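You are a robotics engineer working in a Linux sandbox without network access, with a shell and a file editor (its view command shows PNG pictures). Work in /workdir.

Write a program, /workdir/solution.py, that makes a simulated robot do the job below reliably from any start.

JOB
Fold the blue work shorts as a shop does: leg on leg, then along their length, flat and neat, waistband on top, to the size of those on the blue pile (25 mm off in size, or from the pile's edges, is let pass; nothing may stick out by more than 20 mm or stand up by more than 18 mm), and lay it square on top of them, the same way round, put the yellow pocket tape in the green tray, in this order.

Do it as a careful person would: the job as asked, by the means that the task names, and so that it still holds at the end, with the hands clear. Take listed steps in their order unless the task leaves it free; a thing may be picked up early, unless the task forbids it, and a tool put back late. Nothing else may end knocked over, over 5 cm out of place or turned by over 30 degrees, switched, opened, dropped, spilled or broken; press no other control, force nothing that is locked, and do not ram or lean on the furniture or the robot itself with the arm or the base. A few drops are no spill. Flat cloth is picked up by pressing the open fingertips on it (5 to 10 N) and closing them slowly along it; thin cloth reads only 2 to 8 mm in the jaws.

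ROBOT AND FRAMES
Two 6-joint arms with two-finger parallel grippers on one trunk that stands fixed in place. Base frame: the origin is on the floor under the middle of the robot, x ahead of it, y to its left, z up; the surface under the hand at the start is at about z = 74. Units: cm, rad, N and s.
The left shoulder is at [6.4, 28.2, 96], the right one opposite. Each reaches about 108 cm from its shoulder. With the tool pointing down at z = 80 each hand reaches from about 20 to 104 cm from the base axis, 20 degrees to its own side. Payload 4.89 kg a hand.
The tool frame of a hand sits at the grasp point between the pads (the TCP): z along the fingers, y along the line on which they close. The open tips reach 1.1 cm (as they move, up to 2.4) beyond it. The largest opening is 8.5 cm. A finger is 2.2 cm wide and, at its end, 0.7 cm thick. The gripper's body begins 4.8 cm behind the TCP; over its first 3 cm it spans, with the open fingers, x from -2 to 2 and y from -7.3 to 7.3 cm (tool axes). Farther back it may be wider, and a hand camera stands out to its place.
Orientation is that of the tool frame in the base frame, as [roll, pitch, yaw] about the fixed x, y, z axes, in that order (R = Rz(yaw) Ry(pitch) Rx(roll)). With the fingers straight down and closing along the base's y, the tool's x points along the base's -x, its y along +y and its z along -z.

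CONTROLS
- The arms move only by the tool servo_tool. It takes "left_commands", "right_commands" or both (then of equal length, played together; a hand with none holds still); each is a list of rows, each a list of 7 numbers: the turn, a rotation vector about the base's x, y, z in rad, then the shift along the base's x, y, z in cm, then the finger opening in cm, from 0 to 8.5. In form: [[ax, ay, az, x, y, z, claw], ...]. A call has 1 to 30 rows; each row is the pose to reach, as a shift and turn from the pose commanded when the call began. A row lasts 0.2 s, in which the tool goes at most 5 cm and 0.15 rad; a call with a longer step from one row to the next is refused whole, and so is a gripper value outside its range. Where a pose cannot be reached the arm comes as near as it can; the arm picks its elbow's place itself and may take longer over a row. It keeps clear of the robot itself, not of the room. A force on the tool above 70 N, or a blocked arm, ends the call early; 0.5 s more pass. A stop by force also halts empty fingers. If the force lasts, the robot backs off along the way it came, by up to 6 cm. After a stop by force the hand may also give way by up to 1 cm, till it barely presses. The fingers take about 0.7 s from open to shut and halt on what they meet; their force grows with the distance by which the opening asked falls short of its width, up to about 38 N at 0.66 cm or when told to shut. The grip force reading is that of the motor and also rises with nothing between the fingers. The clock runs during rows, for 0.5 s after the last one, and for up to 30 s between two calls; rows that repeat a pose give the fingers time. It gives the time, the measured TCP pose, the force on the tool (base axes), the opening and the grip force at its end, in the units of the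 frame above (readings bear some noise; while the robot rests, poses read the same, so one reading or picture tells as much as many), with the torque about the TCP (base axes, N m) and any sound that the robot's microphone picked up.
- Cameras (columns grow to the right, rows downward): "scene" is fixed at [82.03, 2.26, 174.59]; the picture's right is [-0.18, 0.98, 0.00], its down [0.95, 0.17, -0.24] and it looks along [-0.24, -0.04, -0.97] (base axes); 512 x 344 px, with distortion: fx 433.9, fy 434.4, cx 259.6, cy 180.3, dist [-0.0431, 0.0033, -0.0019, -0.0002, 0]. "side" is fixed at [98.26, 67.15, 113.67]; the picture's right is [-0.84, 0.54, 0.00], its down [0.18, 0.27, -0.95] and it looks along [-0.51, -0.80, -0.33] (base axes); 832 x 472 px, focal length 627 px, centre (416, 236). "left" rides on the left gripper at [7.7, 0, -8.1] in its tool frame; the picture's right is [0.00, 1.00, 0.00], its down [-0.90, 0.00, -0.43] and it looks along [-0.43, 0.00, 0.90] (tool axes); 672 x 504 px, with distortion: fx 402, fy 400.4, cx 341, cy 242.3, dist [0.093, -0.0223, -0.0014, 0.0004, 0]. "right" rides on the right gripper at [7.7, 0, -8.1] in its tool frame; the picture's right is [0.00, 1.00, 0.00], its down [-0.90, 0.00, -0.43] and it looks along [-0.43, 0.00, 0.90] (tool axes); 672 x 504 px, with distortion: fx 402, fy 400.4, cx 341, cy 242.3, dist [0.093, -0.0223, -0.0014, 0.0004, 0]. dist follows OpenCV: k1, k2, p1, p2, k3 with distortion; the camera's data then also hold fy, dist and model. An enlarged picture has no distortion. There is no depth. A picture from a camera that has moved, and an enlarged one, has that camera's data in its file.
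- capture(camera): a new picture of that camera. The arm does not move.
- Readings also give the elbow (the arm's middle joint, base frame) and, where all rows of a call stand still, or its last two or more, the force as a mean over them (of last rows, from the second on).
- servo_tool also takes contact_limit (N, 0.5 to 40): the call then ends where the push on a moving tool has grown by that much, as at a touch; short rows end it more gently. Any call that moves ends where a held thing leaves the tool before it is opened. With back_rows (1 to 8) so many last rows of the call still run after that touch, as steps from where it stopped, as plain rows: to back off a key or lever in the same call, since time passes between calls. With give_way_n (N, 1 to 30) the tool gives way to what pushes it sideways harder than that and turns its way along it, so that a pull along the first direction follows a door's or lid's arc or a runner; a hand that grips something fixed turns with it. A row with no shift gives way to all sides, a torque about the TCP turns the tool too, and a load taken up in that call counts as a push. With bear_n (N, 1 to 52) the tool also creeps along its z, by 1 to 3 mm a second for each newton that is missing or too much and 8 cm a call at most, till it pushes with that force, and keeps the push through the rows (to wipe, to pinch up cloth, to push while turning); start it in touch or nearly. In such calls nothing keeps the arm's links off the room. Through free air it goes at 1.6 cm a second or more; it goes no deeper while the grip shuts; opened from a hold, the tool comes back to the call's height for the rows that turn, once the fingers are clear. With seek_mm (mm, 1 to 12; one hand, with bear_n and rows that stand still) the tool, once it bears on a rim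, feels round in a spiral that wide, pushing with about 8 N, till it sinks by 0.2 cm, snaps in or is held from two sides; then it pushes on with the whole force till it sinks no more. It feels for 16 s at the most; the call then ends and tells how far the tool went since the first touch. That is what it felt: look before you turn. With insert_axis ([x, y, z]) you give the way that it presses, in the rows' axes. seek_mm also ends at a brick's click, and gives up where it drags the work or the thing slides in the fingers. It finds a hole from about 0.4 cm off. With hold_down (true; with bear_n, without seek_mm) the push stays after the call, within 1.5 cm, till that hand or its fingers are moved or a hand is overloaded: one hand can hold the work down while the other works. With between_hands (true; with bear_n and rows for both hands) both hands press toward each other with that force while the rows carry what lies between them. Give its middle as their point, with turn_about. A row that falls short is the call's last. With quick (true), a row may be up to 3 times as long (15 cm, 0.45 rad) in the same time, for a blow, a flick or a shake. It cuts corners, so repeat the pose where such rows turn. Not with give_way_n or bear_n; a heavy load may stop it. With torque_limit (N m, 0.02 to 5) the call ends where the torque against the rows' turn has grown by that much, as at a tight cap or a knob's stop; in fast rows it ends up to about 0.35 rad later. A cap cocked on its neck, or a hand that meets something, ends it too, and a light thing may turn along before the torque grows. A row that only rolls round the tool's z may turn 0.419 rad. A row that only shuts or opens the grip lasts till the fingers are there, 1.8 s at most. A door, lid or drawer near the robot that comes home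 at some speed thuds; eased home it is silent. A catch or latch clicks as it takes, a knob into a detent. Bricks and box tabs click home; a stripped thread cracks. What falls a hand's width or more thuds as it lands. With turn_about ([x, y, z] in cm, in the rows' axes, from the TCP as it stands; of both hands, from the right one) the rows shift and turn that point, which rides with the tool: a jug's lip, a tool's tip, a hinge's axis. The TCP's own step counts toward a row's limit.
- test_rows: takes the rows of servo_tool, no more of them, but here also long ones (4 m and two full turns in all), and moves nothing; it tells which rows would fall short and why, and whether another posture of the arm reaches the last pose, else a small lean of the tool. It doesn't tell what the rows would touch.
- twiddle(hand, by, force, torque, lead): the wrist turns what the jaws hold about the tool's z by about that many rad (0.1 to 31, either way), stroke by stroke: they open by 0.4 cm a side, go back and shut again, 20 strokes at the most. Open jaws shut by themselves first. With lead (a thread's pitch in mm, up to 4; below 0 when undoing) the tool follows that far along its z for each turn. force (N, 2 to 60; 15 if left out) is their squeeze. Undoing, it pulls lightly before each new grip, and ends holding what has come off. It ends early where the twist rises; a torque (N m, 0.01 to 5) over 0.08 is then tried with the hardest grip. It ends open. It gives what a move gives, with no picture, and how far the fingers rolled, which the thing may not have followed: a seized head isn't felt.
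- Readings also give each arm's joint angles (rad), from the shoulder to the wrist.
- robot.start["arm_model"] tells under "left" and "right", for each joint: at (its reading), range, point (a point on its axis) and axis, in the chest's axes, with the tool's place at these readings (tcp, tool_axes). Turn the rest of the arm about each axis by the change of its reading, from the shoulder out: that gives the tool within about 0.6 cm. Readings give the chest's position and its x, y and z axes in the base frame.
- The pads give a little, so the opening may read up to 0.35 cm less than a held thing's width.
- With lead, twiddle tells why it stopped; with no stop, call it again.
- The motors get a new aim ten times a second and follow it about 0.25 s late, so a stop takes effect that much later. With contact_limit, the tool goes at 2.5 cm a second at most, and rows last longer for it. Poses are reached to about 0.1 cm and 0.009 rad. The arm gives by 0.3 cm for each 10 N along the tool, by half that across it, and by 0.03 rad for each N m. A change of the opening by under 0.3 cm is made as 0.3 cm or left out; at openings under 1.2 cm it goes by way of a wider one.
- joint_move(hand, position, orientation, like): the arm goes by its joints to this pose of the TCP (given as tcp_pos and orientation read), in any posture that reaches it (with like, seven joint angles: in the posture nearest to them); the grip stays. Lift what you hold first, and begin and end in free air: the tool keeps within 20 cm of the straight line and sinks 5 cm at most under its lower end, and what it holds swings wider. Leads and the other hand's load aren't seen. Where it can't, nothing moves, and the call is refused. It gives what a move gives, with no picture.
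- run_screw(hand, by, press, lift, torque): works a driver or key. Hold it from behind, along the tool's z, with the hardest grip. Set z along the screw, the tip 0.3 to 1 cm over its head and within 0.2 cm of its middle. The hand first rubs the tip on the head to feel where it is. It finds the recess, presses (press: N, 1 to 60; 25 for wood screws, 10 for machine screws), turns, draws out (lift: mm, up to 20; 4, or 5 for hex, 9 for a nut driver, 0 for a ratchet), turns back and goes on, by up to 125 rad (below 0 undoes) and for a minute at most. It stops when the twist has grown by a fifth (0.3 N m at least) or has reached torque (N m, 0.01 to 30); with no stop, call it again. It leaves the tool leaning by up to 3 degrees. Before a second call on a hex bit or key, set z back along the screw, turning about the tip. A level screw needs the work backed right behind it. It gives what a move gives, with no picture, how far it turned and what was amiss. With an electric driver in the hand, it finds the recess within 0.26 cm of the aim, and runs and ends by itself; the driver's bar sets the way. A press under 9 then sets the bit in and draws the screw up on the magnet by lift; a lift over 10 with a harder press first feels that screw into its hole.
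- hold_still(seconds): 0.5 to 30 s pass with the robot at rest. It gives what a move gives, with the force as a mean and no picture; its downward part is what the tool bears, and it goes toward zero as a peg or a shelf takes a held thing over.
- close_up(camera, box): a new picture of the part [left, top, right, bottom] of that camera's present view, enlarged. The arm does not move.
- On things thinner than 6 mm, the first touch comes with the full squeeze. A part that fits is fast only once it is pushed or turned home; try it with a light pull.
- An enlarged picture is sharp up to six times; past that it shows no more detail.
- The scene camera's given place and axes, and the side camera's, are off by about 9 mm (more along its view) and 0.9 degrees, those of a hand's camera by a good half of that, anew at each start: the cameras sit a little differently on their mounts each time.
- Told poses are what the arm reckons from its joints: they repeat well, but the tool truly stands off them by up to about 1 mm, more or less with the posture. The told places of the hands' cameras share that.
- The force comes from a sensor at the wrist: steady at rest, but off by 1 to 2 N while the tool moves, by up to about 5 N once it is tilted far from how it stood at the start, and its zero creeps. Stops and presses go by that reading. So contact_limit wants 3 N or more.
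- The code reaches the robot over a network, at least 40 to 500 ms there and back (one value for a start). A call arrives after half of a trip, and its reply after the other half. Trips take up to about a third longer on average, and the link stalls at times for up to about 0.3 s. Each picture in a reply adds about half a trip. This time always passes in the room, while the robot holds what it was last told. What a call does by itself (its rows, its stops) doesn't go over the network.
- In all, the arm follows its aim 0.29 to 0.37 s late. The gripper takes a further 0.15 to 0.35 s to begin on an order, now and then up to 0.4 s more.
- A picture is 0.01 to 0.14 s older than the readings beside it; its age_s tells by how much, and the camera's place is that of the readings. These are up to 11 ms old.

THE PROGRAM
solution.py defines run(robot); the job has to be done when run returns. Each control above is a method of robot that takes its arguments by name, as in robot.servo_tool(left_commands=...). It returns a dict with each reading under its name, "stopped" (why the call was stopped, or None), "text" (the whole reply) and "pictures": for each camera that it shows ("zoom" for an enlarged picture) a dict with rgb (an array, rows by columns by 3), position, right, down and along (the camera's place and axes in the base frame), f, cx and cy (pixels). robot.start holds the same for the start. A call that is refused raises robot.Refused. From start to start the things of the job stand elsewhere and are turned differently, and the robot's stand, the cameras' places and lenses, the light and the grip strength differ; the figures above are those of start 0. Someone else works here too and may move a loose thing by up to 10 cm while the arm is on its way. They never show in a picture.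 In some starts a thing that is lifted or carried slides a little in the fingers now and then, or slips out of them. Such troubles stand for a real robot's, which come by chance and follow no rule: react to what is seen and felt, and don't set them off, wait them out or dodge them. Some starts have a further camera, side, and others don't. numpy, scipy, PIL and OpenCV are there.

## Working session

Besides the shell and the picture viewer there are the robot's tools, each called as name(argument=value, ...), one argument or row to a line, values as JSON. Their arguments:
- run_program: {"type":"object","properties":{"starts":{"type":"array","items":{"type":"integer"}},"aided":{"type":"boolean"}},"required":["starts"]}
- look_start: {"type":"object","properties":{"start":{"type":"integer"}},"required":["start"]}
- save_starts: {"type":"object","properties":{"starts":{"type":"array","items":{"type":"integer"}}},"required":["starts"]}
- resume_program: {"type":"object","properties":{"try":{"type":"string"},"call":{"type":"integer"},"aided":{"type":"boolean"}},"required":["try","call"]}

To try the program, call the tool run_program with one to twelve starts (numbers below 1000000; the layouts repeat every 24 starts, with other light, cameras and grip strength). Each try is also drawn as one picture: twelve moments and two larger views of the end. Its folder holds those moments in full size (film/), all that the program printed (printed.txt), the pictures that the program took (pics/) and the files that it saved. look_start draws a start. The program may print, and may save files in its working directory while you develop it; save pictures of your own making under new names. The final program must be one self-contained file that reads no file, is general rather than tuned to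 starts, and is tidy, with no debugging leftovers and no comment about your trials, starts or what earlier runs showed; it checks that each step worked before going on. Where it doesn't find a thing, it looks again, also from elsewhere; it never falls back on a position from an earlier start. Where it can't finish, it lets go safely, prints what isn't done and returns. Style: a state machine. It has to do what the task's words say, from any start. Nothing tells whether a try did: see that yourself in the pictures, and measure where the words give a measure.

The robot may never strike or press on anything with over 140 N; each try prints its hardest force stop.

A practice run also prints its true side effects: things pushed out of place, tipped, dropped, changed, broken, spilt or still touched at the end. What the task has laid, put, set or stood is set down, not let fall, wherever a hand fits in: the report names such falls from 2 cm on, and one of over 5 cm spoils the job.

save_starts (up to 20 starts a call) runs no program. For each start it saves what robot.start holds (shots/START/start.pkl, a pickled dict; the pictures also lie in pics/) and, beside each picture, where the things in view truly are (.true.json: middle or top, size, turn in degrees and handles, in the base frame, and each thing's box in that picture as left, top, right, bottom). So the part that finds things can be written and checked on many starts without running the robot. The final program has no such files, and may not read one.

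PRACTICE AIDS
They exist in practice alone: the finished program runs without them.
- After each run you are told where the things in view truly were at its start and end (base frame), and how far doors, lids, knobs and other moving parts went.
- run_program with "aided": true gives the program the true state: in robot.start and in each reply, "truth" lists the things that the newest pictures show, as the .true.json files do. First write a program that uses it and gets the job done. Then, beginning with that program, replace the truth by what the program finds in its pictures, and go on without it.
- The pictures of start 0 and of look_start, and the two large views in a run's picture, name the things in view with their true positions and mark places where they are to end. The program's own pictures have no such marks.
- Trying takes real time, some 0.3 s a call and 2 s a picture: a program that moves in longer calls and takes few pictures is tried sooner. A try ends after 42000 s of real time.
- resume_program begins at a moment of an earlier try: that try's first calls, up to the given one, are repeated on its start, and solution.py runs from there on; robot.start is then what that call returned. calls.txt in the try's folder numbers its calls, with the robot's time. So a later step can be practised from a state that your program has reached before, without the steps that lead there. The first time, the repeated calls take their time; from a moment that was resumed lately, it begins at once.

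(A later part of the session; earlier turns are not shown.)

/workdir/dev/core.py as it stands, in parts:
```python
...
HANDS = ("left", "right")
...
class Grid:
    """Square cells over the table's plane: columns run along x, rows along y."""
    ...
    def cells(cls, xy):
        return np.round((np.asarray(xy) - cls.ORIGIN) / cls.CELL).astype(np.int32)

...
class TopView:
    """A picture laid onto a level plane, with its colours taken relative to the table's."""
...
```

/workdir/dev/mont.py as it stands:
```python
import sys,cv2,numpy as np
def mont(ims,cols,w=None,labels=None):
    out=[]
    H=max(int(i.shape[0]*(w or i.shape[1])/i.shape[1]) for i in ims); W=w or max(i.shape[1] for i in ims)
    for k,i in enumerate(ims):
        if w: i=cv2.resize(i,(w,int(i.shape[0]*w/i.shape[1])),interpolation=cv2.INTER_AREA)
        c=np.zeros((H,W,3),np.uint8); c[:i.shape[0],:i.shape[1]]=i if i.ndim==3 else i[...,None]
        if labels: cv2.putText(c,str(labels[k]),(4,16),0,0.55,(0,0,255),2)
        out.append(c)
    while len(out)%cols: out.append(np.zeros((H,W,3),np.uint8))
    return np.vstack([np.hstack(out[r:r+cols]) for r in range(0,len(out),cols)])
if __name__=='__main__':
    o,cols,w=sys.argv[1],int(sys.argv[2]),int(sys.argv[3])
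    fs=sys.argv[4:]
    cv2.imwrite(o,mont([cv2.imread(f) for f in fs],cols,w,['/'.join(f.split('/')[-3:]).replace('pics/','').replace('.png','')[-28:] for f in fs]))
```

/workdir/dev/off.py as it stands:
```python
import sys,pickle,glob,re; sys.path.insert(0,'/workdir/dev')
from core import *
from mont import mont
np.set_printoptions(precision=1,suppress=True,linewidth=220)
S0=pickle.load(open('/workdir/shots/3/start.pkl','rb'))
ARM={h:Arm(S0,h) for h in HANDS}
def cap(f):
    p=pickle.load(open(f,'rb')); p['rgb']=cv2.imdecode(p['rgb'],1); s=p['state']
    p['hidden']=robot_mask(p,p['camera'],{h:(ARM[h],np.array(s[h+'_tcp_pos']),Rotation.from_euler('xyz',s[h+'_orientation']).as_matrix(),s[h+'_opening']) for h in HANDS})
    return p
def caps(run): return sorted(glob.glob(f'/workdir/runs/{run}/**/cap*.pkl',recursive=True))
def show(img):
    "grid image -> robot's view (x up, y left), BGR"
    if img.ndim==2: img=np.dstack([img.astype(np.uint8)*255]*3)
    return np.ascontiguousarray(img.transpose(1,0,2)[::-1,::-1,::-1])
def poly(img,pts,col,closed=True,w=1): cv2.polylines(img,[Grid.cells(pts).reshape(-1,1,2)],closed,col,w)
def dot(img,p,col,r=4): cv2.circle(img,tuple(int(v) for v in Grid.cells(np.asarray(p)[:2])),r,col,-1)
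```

View /workdir/dev/m1.png

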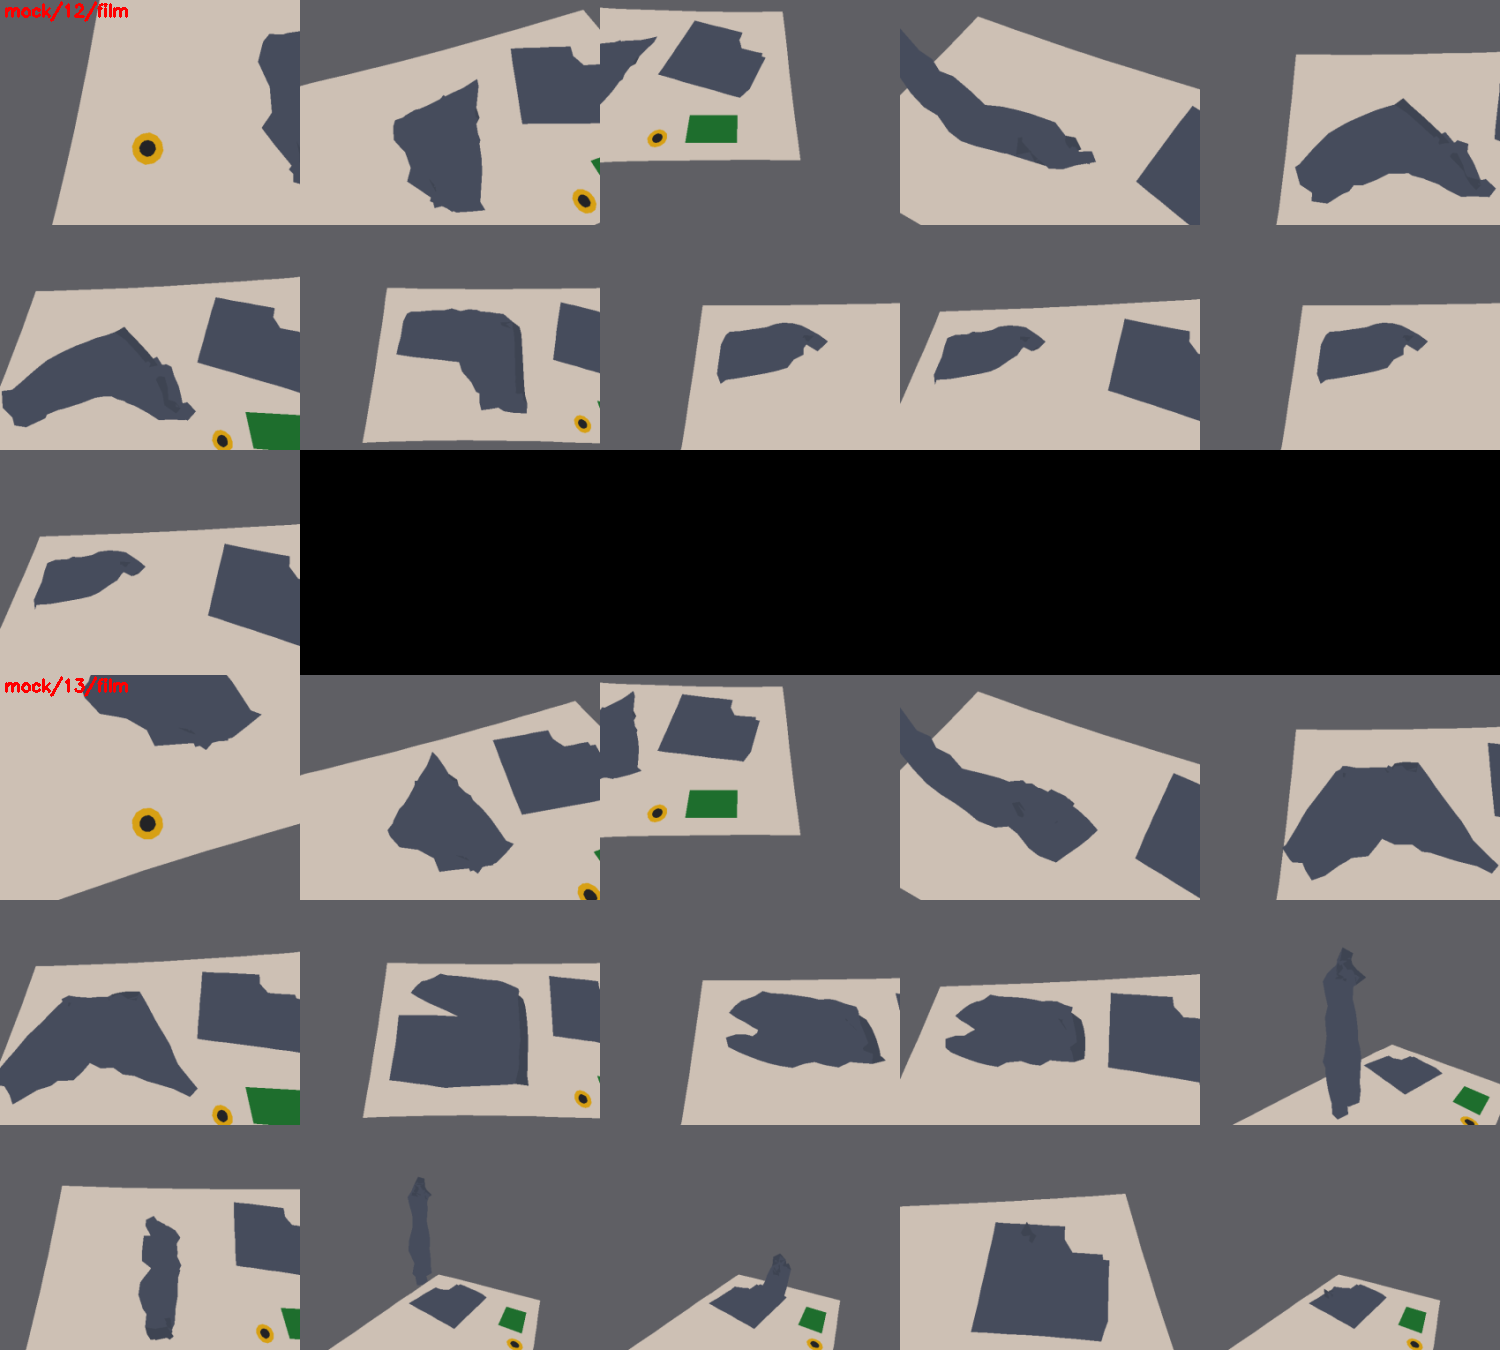

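run_program(
  starts=[3,15,16,12,13,19],
  aided=true,
)

```text
start 3: the program ran to its end; ended at 141 s after 61 calls; force stops 0; side effects: none; picture: runs/007_start3/film.png
truly, at the start (base frame, cm): blue work shorts middle [76.5, -0.6, 76.6], its own corners (two of the hem, then the upper outer ends) [[80.3, 6.5, 74.1], [78.5, -11.1, 74.1], [76.2, 0.5, 76.1], [79.3, 1.0, 76.8]], the middle of its top edge [81.5, 5.8, 76.4], 21% lying open; yellow pocket tape middle [70.3, 31.2, 75.4], turned 158.0 degrees; green tray top [55.5, -36.0, 74.4], turned -90.0 degrees; green tray middle [55.5, -36.0, 75.2], turned -90.0 degrees; folded blue work shorts middle [85.7, -34.5, 76.4], turned -90.0 degrees; folded blue work shorts middle [84.9, -34.6, 74.8], turned -93.0 degrees
truly, at the end (base frame, cm): blue work shorts middle [85.6, -28.6, 79.5], its own corners (two of the hem, then the upper outer ends) [[77.3, -22.6, 77.3], [105.3, -28.8, 74.2], [73.7, -31.7, 77.3], [94.8, -37.1, 80.2]], the middle of its top edge [81.8, -31.2, 80.6], 25% lying open; yellow pocket tape middle [51.8, -20.7, 75.4], turned 162.0 degrees; green tray top [55.5, -36.0, 74.4], turned -90.0 degrees; folded blue work shorts middle [85.7, -34.5, 76.4], turned -90.0 degrees; folded blue work shorts middle [84.9, -34.6, 74.8], turned -93.0 degrees
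near far bis one
end {'name': 'blue work shorts', 'centre': [85.6, -28.6, 79.5], 'corners': [[74.6, -19.9, 80.0], [77.5, -37.2, 79.4], [105.1, -35.1, 75.3], [103.5, -25.0, 75.9]], 'top_z': 85.5, 'own_corners': [[77.3, -22.6, 77.3], [105.3, -28.8, 74.2], [73.7, -31.7, 77.3], [94.8, -37.1, 80.2]], 'lies_open': 0.25, 'neck': [81.8, -31.2, 80.6]} pile [ 70.5 -17.9] 0.1569191754994108

start 15: the program ran to its end; ended at 159 s after 59 calls; force stops 0; side effects: none; picture: runs/007_start15/film.png
truly, at the start (base frame, cm): blue work shorts middle [74.2, 2.3, 76.6], its own corners (two of the hem, then the upper outer ends) [[77.2, 9.8, 74.1], [77.4, -7.8, 74.1], [73.8, 3.4, 76.1], [76.8, 4.3, 76.8]], the middle of its top edge [78.5, 9.3, 76.4], 21% lying open; yellow pocket tape middle [61.9, 26.0, 75.4], turned -39.0 degrees; green tray top [60.5, -36.0, 74.4], turned -90.0 degrees; folded blue work shorts middle [82.1, -30.8, 76.4], turned -89.0 degrees; green tray middle [60.5, -36.0, 75.2], turned -90.0 degrees; folded blue work shorts middle [81.3, -31.0, 74.8], turned -92.0 degrees
truly, at the end (base frame, cm): blue work shorts middle [83.3, -26.8, 79.8], its own corners (two of the hem, then the upper outer ends) [[79.1, -22.6, 77.6], [101.8, -22.3, 74.2], [73.4, -31.2, 77.4], [88.0, -27.8, 78.6]], the middle of its top edge [76.8, -34.3, 79.7], 20% lying open; yellow pocket tape middle [57.4, -21.6, 75.4], turned -37.0 degrees; green tray top [60.5, -36.0, 74.4], turned -90.0 degrees; folded blue work shorts middle [82.1, -30.8, 76.4], turned -89.0 degrees; folded blue work shorts middle [81.3, -31.0, 74.8], turned -92.0 degrees; green tray middle [60.5, -36.0, 75.2], turned -90.0 degrees
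near W line one
end {'name': 'blue work shorts', 'centre': [83.3, -26.8, 79.8], 'corners': [[71.0, -32.8, 79.3], [102.8, -30.6, 75.0], [105.9, -23.8, 74.2], [78.1, -16.5, 77.3]], 'top_z': 86.7, 'own_corners': [[79.1, -22.6, 77.6], [101.8, -22.3, 74.2], [73.4, -31.2, 77.4], [88.0, -27.8, 78.6]], 'lies_open': 0.2, 'neck': [76.8, -34.3, 79.7]} pile [ 67.5 -15.3] 0.22997628006748982

start 16: the program ran to its end; ended at 163 s after 56 calls; force stops 0; side effects: none; picture: runs/007_start16/film.png
truly, at the start (base frame, cm): blue work shorts middle [74.3, 0.9, 76.6], its own corners (two of the hem, then the upper outer ends) [[78.2, 7.9, 74.1], [76.1, -9.6, 74.1], [74.0, 2.0, 76.1], [77.1, 2.5, 76.8]], the middle of its top edge [79.4, 7.2, 76.4], 21% lying open; yellow pocket tape middle [67.5, 37.8, 75.4], turned 29.0 degrees; green tray top [60.5, -41.0, 74.4], turned -90.0 degrees; green tray middle [60.5, -41.0, 75.2], turned -90.0 degrees
truly, at the end (base frame, cm): blue work shorts middle [73.2, 5.3, 75.2], its own corners (two of the hem, then the upper outer ends) [[100.0, -9.0, 74.2], [90.9, 16.1, 74.2], [56.6, 16.5, 78.5], [58.4, -2.0, 77.6]], the middle of its top edge [58.4, 4.6, 76.0], 55% lying open; yellow pocket tape middle [56.6, -26.5, 75.4], turned 30.0 degrees; green tray top [60.5, -41.0, 74.4], turned -90.0 degrees
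left far bis one

start 12: the program ran to its end; ended at 63 s after 27 calls; force stops 0; side effects: work shorts is still touched; picture: runs/007_start12/film.png
truly, at the start (base frame, cm): blue work shorts middle [78.3, 5.8, 76.6], its own corners (two of the hem, then the upper outer ends) [[80.3, 13.7, 74.1], [82.9, -3.8, 74.1], [77.7, 6.8, 76.1], [80.6, 8.1, 76.8]], the middle of its top edge [81.6, 13.3, 76.4], 21% lying open; yellow pocket tape middle [63.5, 36.3, 75.4], turned 55.0 degrees; green tray top [55.5, -36.0, 74.4], turned -90.0 degrees; green tray middle [55.5, -36.0, 75.2], turned -90.0 degrees; folded blue work shorts middle [82.1, -37.1, 76.4], turned -108.0 degrees; folded blue work shorts middle [82.4, -35.8, 74.8], turned -110.0 degrees
truly, at the end (base frame, cm): blue work shorts middle [83.6, 40.9, 87.4], its own corners (two of the hem, then the upper outer ends) [[78.4, 46.2, 101.8], [72.6, 34.5, 74.2], [76.7, 36.4, 74.3], [82.6, 48.8, 74.7]], the middle of its top edge [92.5, 42.8, 74.1], 14% lying open; yellow pocket tape middle [53.6, -21.9, 75.4], turned 56.0 degrees; green tray top [55.5, -36.0, 74.4], turned -90.0 degrees
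near W bis two
Traceback (most recent call last):
  File "solution.py", line 846, in run
    try: e.go()
         ~~~~^^
  File "solution.py", line 776, in go
    s.tag('stretch2'); span = s.stretch(F, s.span(), 68.0, 42.0); log('span', span); s.snap('side')
                              ~~~~~~~~~^^^^^^^^^^^^^^^^^^^^^^^^^
  File "solution.py", line 682, in stretch
    raise Trouble("the cloth slipped out")
<run_path>.Trouble: the cloth slipped out

start 13: the program ran to its end; ended at 81 s after 37 calls; force stops 0; side effects: work shorts is still touched; picture: runs/007_start13/film.png
truly, at the start (base frame, cm): blue work shorts middle [81.3, 4.2, 76.6], its own corners (two of the hem, then the upper outer ends) [[81.6, 12.3, 74.1], [87.8, -4.2, 74.1], [80.5, 5.1, 76.1], [83.1, 7.0, 76.8]], the middle of its top edge [83.0, 12.3, 76.4], 21% lying open; yellow pocket tape middle [54.1, 13.7, 75.4], turned 41.0 degrees; green tray top [55.5, -36.0, 74.4], turned -90.0 degrees; green tray middle [55.5, -36.0, 75.2], turned -90.0 degrees; folded blue work shorts middle [84.9, -35.3, 76.4], turned -98.0 degrees; folded blue work shorts middle [84.4, -34.6, 74.8], turned -100.0 degrees
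truly, at the end (base frame, cm): blue work shorts middle [73.7, 43.7, 110.0], its own corners (two of the hem, then the upper outer ends) [[91.1, 43.5, 87.3], [56.6, 37.2, 87.1], [60.2, 41.4, 124.1], [90.9, 38.8, 127.8]], the middle of its top edge [75.2, 40.2, 123.0], 14% lying open; yellow pocket tape middle [53.1, -21.4, 75.4], turned 39.0 degrees; green tray top [55.5, -36.0, 74.4], turned -90.0 degrees
near far line two
d = move.play(**options)
  File "solution.py", line 170, in play
    body.state = body.robot.servo_tool(**commands, **options, **({"quick": True} if quick else {}))
                 ~~~~~~~~~~~~~~~~~~~~~^^^^^^^^^^^^^^^^^^^^^^^^^^^^^^^^^^^^^^^^^^^^^^^^^^^^^^^^^^^^^
  File "solution.py", line 706, in call
    r = getattr(s.r, name)(**kw); s.n += 1
           ~~~~~~~~~~~~^^
Refused: row 1 steps farther than a row can; nothing moved

start 19: the program ran to its end; ended at 137 s after 61 calls; force stops 0; side effects: none; picture: runs/007_start19/film.png
truly, at the start (base frame, cm): blue work shorts middle [75.6, 7.8, 76.6], its own corners (two of the hem, then the upper outer ends) [[78.6, 15.3, 74.1], [78.8, -2.3, 74.1], [75.2, 8.9, 76.1], [78.2, 9.8, 76.8]], the middle of its top edge [79.9, 14.9, 76.4], 21% lying open; yellow pocket tape middle [70.5, 32.5, 75.4], turned -96.0 degrees; green tray top [55.5, -36.0, 74.4], turned -90.0 degrees; green tray middle [55.5, -36.0, 75.2], turned -90.0 degrees; folded blue work shorts middle [85.0, -36.7, 76.4], turned -106.0 degrees; folded blue work shorts middle [85.1, -35.5, 74.8], turned -109.0 degrees
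truly, at the end (base frame, cm): blue work shorts middle [87.5, -31.0, 80.3], its own corners (two of the hem, then the upper outer ends) [[85.2, -26.4, 77.3], [88.3, -39.6, 77.4], [92.6, -35.8, 80.9], [96.1, -32.9, 79.4]], the middle of its top edge [89.1, -38.0, 81.3], 16% lying open; yellow pocket tape middle [52.3, -21.1, 75.4], turned -97.0 degrees; green tray top [55.5, -36.0, 74.4], turned -90.0 degrees; folded blue work shorts middle [85.0, -36.7, 76.4], turned -106.0 degrees; folded blue work shorts middle [85.1, -35.5, 74.8], turned -109.0 degrees
near H cross one
end {'name': 'blue work shorts', 'centre': [87.5, -31.0, 80.3], 'corners': [[78.8, -38.7, 79.5], [99.4, -40.3, 76.8], [97.5, -27.1, 77.4], [76.0, -20.8, 79.2]], 'top_z': 85.9, 'own_corners': [[85.2, -26.4, 77.3], [88.3, -39.6, 77.4], [92.6, -35.8, 80.9], [96.1, -32.9, 79.4]], 'lies_open': 0.16, 'neck': [89.1, -38.0, 81.3]} pile [ 74.9 -17.7] -14.601218225883258
```

```bash
cd /workdir/dev; cat >> off.py <<'EOF'
def ortho_of(ps,z=74.7,box=(35,125,-55,65),scale=1,own=True):
    img=np.zeros(Grid.SHAPE+(3,),np.uint8)
    for p in ps:
        v=TopView(p,z); img[v.seen]=v.rgb[v.seen]
    img=(255*(img/255.)**0.7).astype(np.uint8)
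    if own:
        for t in ps[-1]['truth'] or []:
            if 'own_corners' in t:
                for k,c in enumerate(t['own_corners']+[t['neck']]): dot(img,c,[(255,0,0),(255,0,0),(0,255,0),(0,255,0),(255,255,0)][k],3)
    (c0,r0),(c1,r1)=Grid.cells((box[0],box[2])),Grid.cells((box[1],box[3]))
    return show(img[r0:r1,c0:c1])
def groups(run):
    G=[]
    for f in caps(run):
        p=cap(f); p['n']=int(f[-7:-4])
        if G and G[-1][-1]['tag']==p['tag'] and G[-1][-1]['n']==p['n']-1: G[-1].append(p)
        else: G.append([p])
    return G
def raw(p):
    im=(255*(p['rgb']/255.)**0.7).astype(np.uint8)[...,::-1]
    return np.ascontiguousarray(im[::-1,::-1] if p['camera'] in HANDS and np.array(p['down'])[2]>0.3 else im)
EOF
python3 - <<'EOF'
from off import *
ims=[];lab=[]
for n in (3,15,16,12,13,19):
    k=0
    for g in groups(f'007_start{n}'):
        h=[p for p in g if p['camera'] in HANDS]
        if h and g[0]['tag'] in ('tail','lay2','lay3','double','trial','stretchW','pinchW') and k<5:
            ims.append(ortho_of(h)); lab.append(f"{n} {g[0]['tag']} {g[0]['n']}"); k+=1
    ims+= [np.zeros_like(ims[0])]*(5-k); lab+=['']*(5-k)
cv2.imwrite('m1.png',mont(ims,5,400,lab))
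EOF
```

```text
(no output)
```

View /workdir/dev/m1.png

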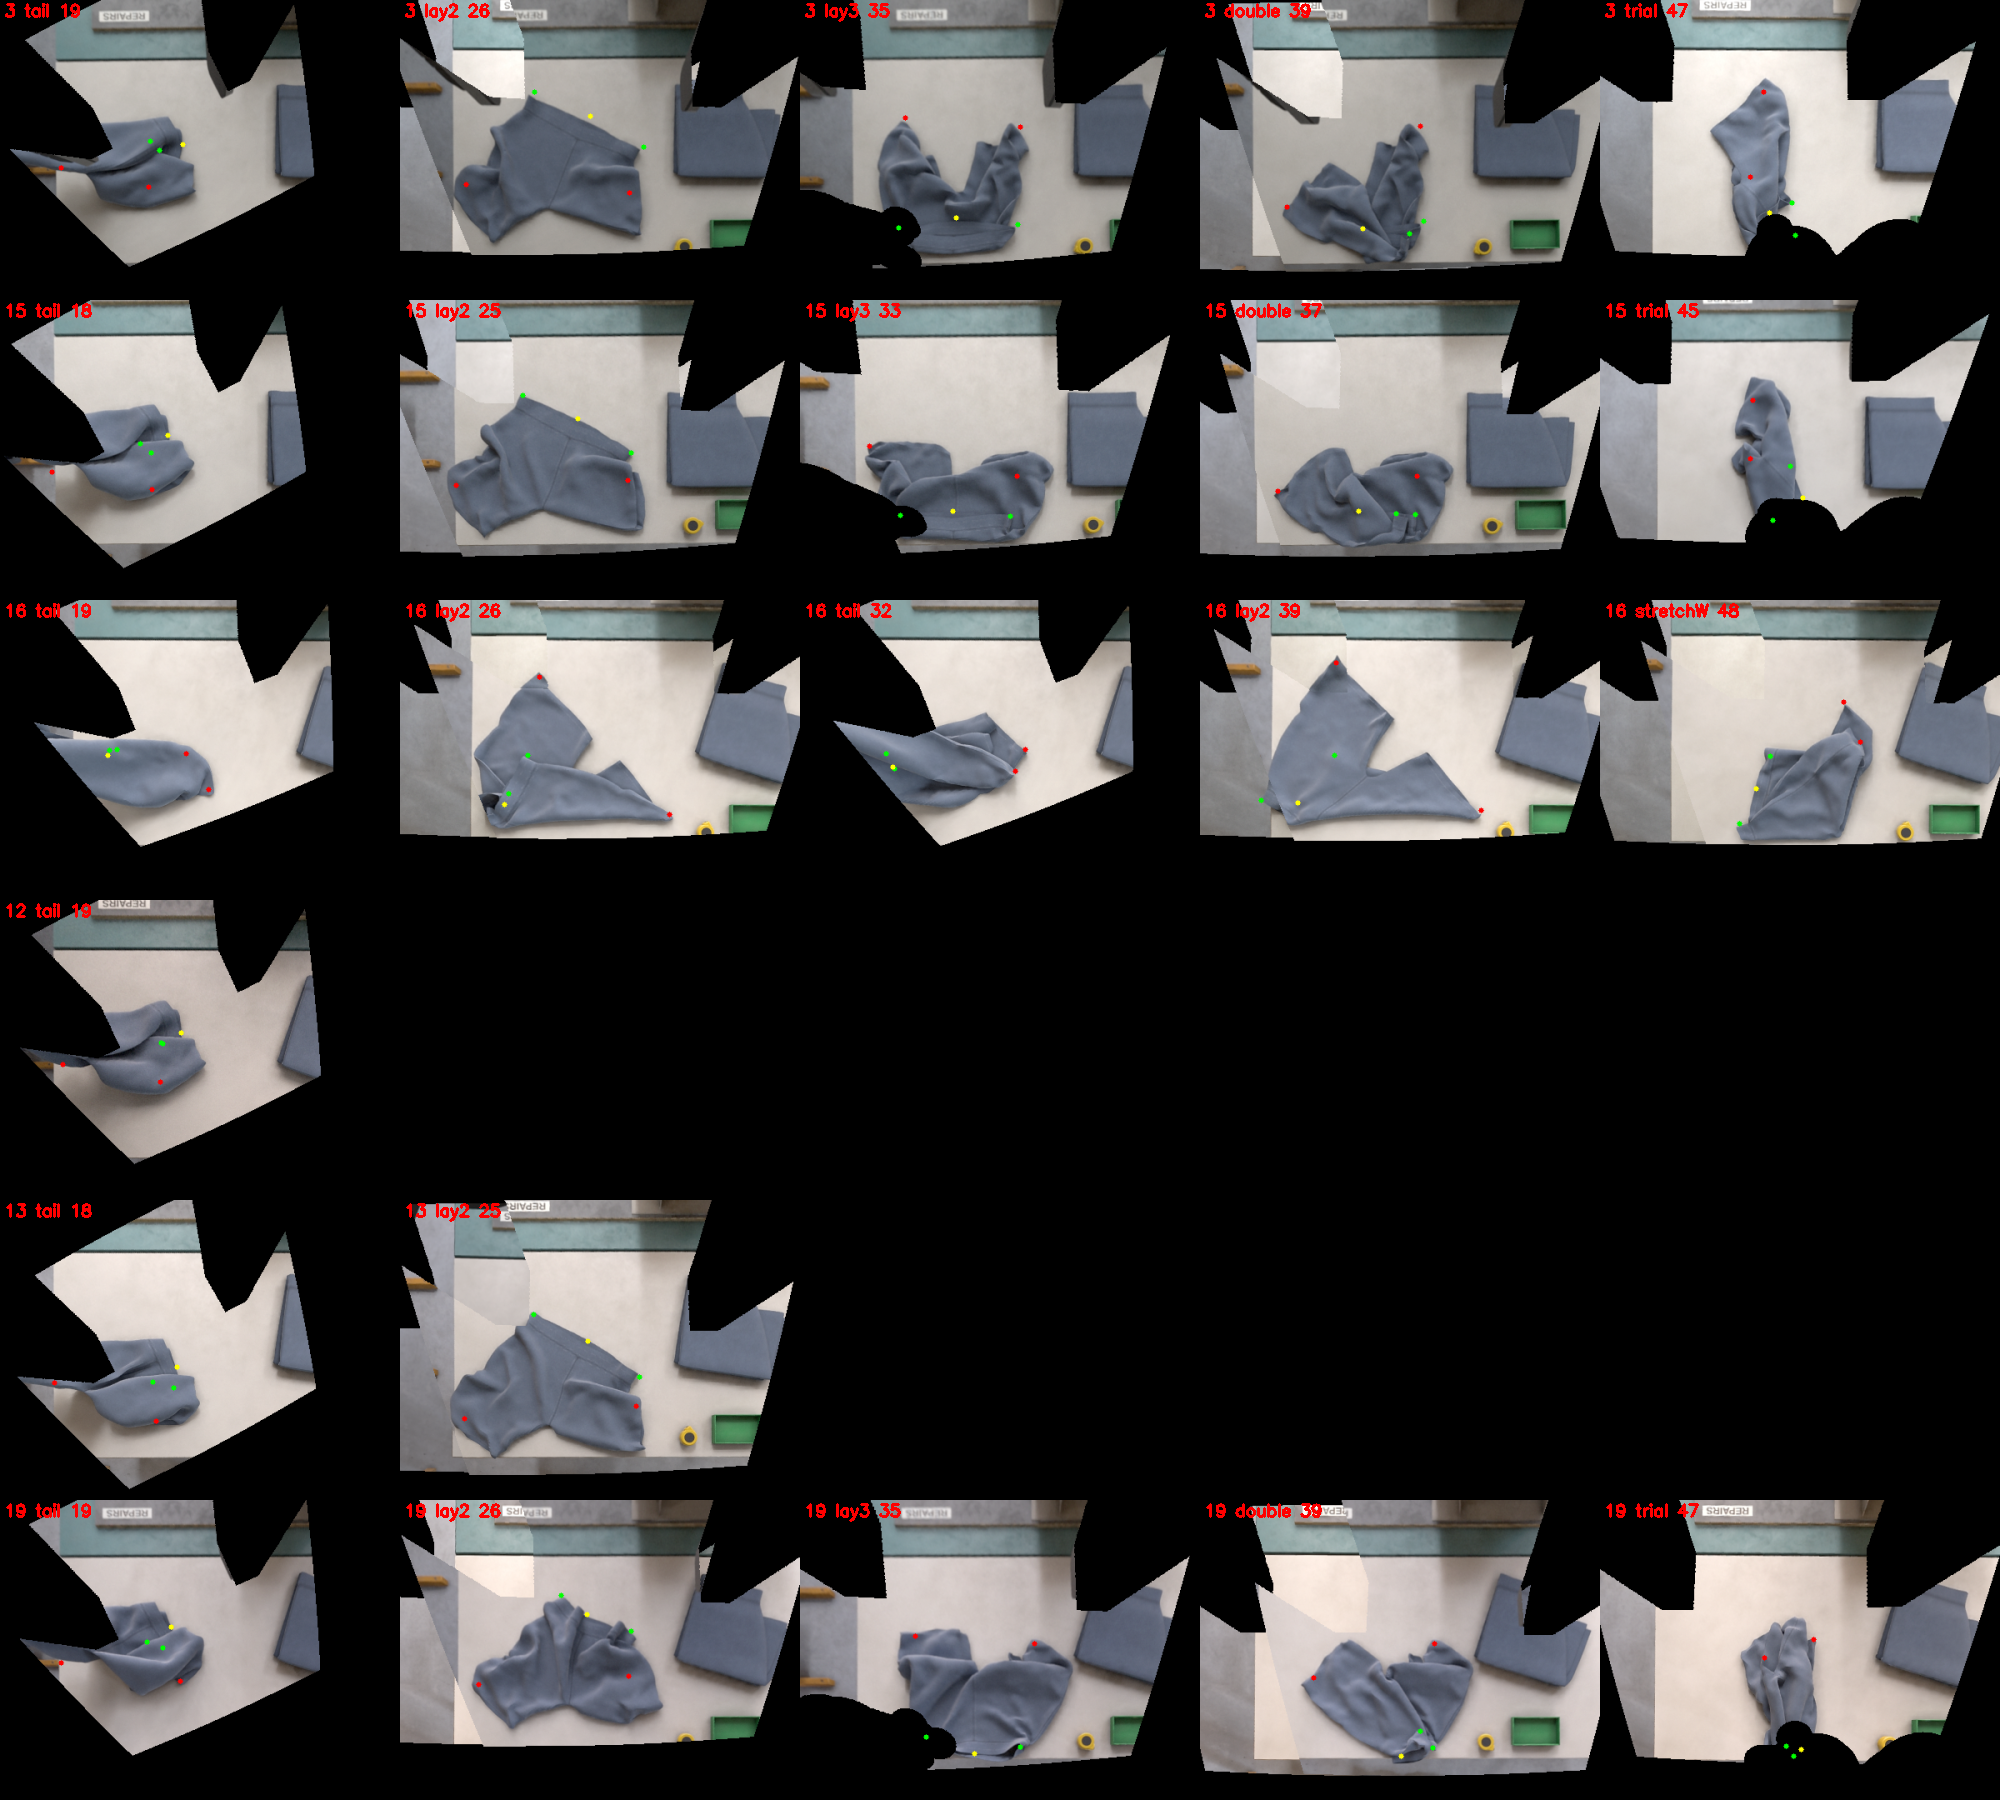

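```bash
cd /workdir; grep -vE "capture" runs/007_start3/log.txt | cut -c1-200 | sed -n '8,62p'
```

```text
== tape
spot [ 52.5 -20.5]
  #7 rows 6 wall 25 t 7.6  L [76.6 31.8 96.1] F[-0.1  0.2  0.9] o8.53
       own [[80.3, 6.5, 74.1], [78.5, -11.1, 74.1], [76.2, 0.5, 76.1], [79.3, 1.0, 76.8]] neck [81.5, 5.8, 76.4] top 82.0 open 0.21
  #9 rows 4 wall 31 t 9.7  L [71.1 31.6 79.6] F[0.1 0.5 0.9] o8.53
       own [[80.3, 6.5, 74.1], [78.5, -11.1, 74.1], [76.2, 0.5, 76.1], [79.3, 1.0, 76.8]] neck [81.5, 5.8, 76.4] top 82.0 open 0.21
  #10 rows 4 wall 36 t 11.9  L [71.  31.7 76.5] F[-0.1 -0.1  0.7] o8.53
       own [[80.3, 6.5, 74.1], [78.5, -11.1, 74.1], [76.2, 0.5, 76.1], [79.3, 1.0, 76.8]] neck [81.5, 5.8, 76.4] top 82.0 open 0.21
  #11 rows 1 wall 42 t 13.7  L [70.9 31.6 76.5] F[-0.2  0.2  1.4] o5.16
       own [[80.3, 6.5, 74.1], [78.5, -11.1, 74.1], [76.2, 0.5, 76.1], [79.3, 1.0, 76.8]] neck [81.5, 5.8, 76.4] top 82.0 open 0.21
== heap
  #12 rows 30 wall 65 t 20.8  L [ 69.5   1.4 116.3] F[-0.4  0.4  0.6] o8.53 R [ 44. -46. 116.] F[0.  0.1 0.1] o8.53
       own [[80.3, 6.5, 74.1], [78.5, -11.1, 74.1], [76.2, 0.5, 76.1], [79.3, 1.0, 76.8]] neck [81.5, 5.8, 76.4] top 82.0 open 0.21
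  #13 rows 1 wall 69 t 21.9  L [ 69.4   1.4 116.4] F[-0.1  0.1  0.1] o8.53 R [ 44.  -46.1 116.1] F[ 0.   0.6 -0.1] o8.53
       own [[80.3, 6.5, 74.1], [78.5, -11.1, 74.1], [76.2, 0.5, 76.1], [79.3, 1.0, 76.8]] neck [81.5, 5.8, 76.4] top 82.0 open 0.21
[(array([91. , -2.8]), array([-0.8, -0.6]), 111.09048461914062), (array([81.8, 13. ]), array([-0.6, -0.8]), 116.38050079345703), (array([62. ,  5.5]), array([ 0.9, -0.4]), 120.55683898925781), (array(
== pinch1
  #16 rows 19 wall 251 t 29.4  L [64.8  4.4 83.3] F[ 0.4  0.2 -1.1] o0.43
       own [[78.3, 6.7, 74.1], [78.5, -11.1, 74.1], [75.7, 0.5, 76.5], [78.4, 1.2, 76.8]] neck [80.0, 6.3, 76.3] top 82.6 open 0.19
[62.   5.5] [ 0.9 -0.4] ok True
lay2 [57. 16.] -0.6281204223632812
== tail
  #17 rows 30 wall 753 t 37.4  L [ 73.3  40.8 101. ] F[ 0.3 -0.1 -0.3] o0.43 R [ 64.   -4.9 112.8] F[-0.2  0.3  0.1] o8.53
       own [[74.1, 46.7, 84.2], [68.8, 20.2, 74.2], [79.8, 16.9, 74.1], [82.5, 19.8, 74.1]] neck [81.6, 10.0, 74.5] top 100.3 open 0.3
  #18 rows 2 wall 814 t 38.7  L [ 73.3  40.8 101. ] F[ 0.2 -0.8 -0.3] o0.43 R [ 68.    3.4 112.2] F[-0.3 -0.5  0.1] o8.53
       own [[73.8, 46.4, 84.2], [68.8, 20.2, 74.2], [79.8, 16.9, 74.1], [82.5, 19.8, 74.1]] neck [81.6, 10.0, 74.5] top 100.4 open 0.3
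far tip [67.8  6.5]
== pinch2
  #21 rows 19 wall 1267 t 51.4  R [69.   9.3 83.3] F[ 0.   0.1 -1. ] o0.64
       own [[74.0, 46.4, 84.1], [68.4, 18.3, 74.2], [79.8, 16.9, 74.1], [82.5, 19.7, 74.1]] neck [81.8, 10.0, 74.5] top 100.3 open 0.28
[67.8  6.5] [0.4 0.9] ok True
== stretch2
  #22 rows 7 wall 1336 t 53.8  L [ 79.2  33.9 116. ] F[-1.  -0.4 -1.1] o0.43 R [ 78.8  -2.4 116. ] F[-0.5  1.  -1.8] o0.61
       own [[83.8, 40.8, 100.5], [77.3, -2.8, 104.2], [80.6, -6.7, 88.5], [81.5, 23.8, 74.1]] neck [83.4, 6.8, 79.8] top 115.8 open 0.17
  #23 rows 16 wall 1417 t 56.5 stopped in row 5 (left hand): the force on the tool changed by as much L [ 79.2  37.6 116. ] F[-0.2 -2.6 -1.4] o0.43 R [ 78.7  -6.1 116. ] F[-0.3  2.2 -1.2] o0.61
       own [[84.3, 44.6, 100.7], [77.4, -5.0, 103.6], [83.4, -4.9, 87.4], [78.5, 23.4, 76.7]] neck [82.6, 11.5, 82.5] top 115.7 open 0.15
span 43.63253144157465
== lay2
  #25 rows 28 wall 1576 t 64.1  L [ 69.   30.5 126.4] F[-0.2 -0.3  0.3] o8.53 R [ 62.9  -4.9 125.7] F[-1.  -0.1 -0.9] o8.53
       own [[69.6, 44.9, 74.3], [67.0, -4.1, 74.1], [80.8, -8.2, 75.2], [97.3, 24.6, 75.5]] neck [90.0, 7.8, 74.5] top 78.5 open 0.63
W [(array([79.8, -7. ]), array([-0.3,  0.9])), (array([96., 26.]), array([-1. , -0.3]))]
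option -26.216752856419234 13.527116814144232
== pinchW
  #29 rows 21 wall 1789 t 72.9  L [93.  24.9 83.3] F[-3.1 -6.4 -0.9] o0.35 R [78.8 -4.  83.2] F[ 2.   5.3 -1.4] o0.41
       own [[69.6, 44.9, 74.3], [67.0, -4.1, 74.1], [80.8, -7.9, 82.1], [96.6, 24.8, 81.7]] neck [89.6, 8.2, 78.0] top 82.8 open 0.61
ok True {'left': np.float64(44.04812179242032), 'right': np.float64(-43.767198306750004)}
lay3 [53. 18.] -0.6281204223632812
== stretchW
  #30 rows 9 wall 1867 t 76.1  L [ 77.2  31.  129.1] F[-0.8 -0.9 -1.5] o0.32 R [ 76.8   4.5 129. ] F[-0.3  0.1 -2.2] o0.35
       own [[80.1, 36.2, 85.6], [81.0, 4.4, 84.9], [80.6, 1.7, 129.0], [81.1, 32.4, 128.9]] neck [85.3, 17.6, 119.7] top 129.6 open 0.21
  #31 rows 11 wall 1927 t 78.5 stopped in row 4 (left hand): the force on the tool changed by as much L [ 77.2  33.8 129.1] F[-0.9 -3.1 -1. ] o0.32 R [ 76.7   1.8 129.1] F[-0.3  2.8 -1. ] o0.35
       own [[81.3, 37.8, 85.2], [82.4, 2.2, 85.1], [80.5, -0.9, 129.0], [81.1, 35.3, 129.0]] neck [83.7, 17.6, 125.1] top 129.7 open 0.19
span 32.0250729897685
== lay3
  #33 rows 30 wall 2195 t 86.7  L [53.2 33.5 77.3] F[ 1.6 -0.4  5. ] o0.32 R [ 58.    2.3 130.2] F[-0.3 -0.4 -1.1] o8.53
```

```bash
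cd /workdir/dev; python3 - <<'EOF'
from off import *
ims=[];lab=[]
for n,tags in ((3,('stretch2','stretchW','lay3','hang')),(15,('stretchW','lay3')),(19,('stretchW','lay3','hang')),(13,('stretchW',))):
    for g in groups(f'007_start{n}'):
        for p in g:
            if p['tag'] in tags and (p['camera']=='side' or (p['tag']=='hang')): ims.append(raw(p)); lab.append(f"{n} {p['tag']} {p['camera']}")
cv2.imwrite('m1.png',mont(ims[:12],4,480,lab))
EOF
```

```text
(no output)
```

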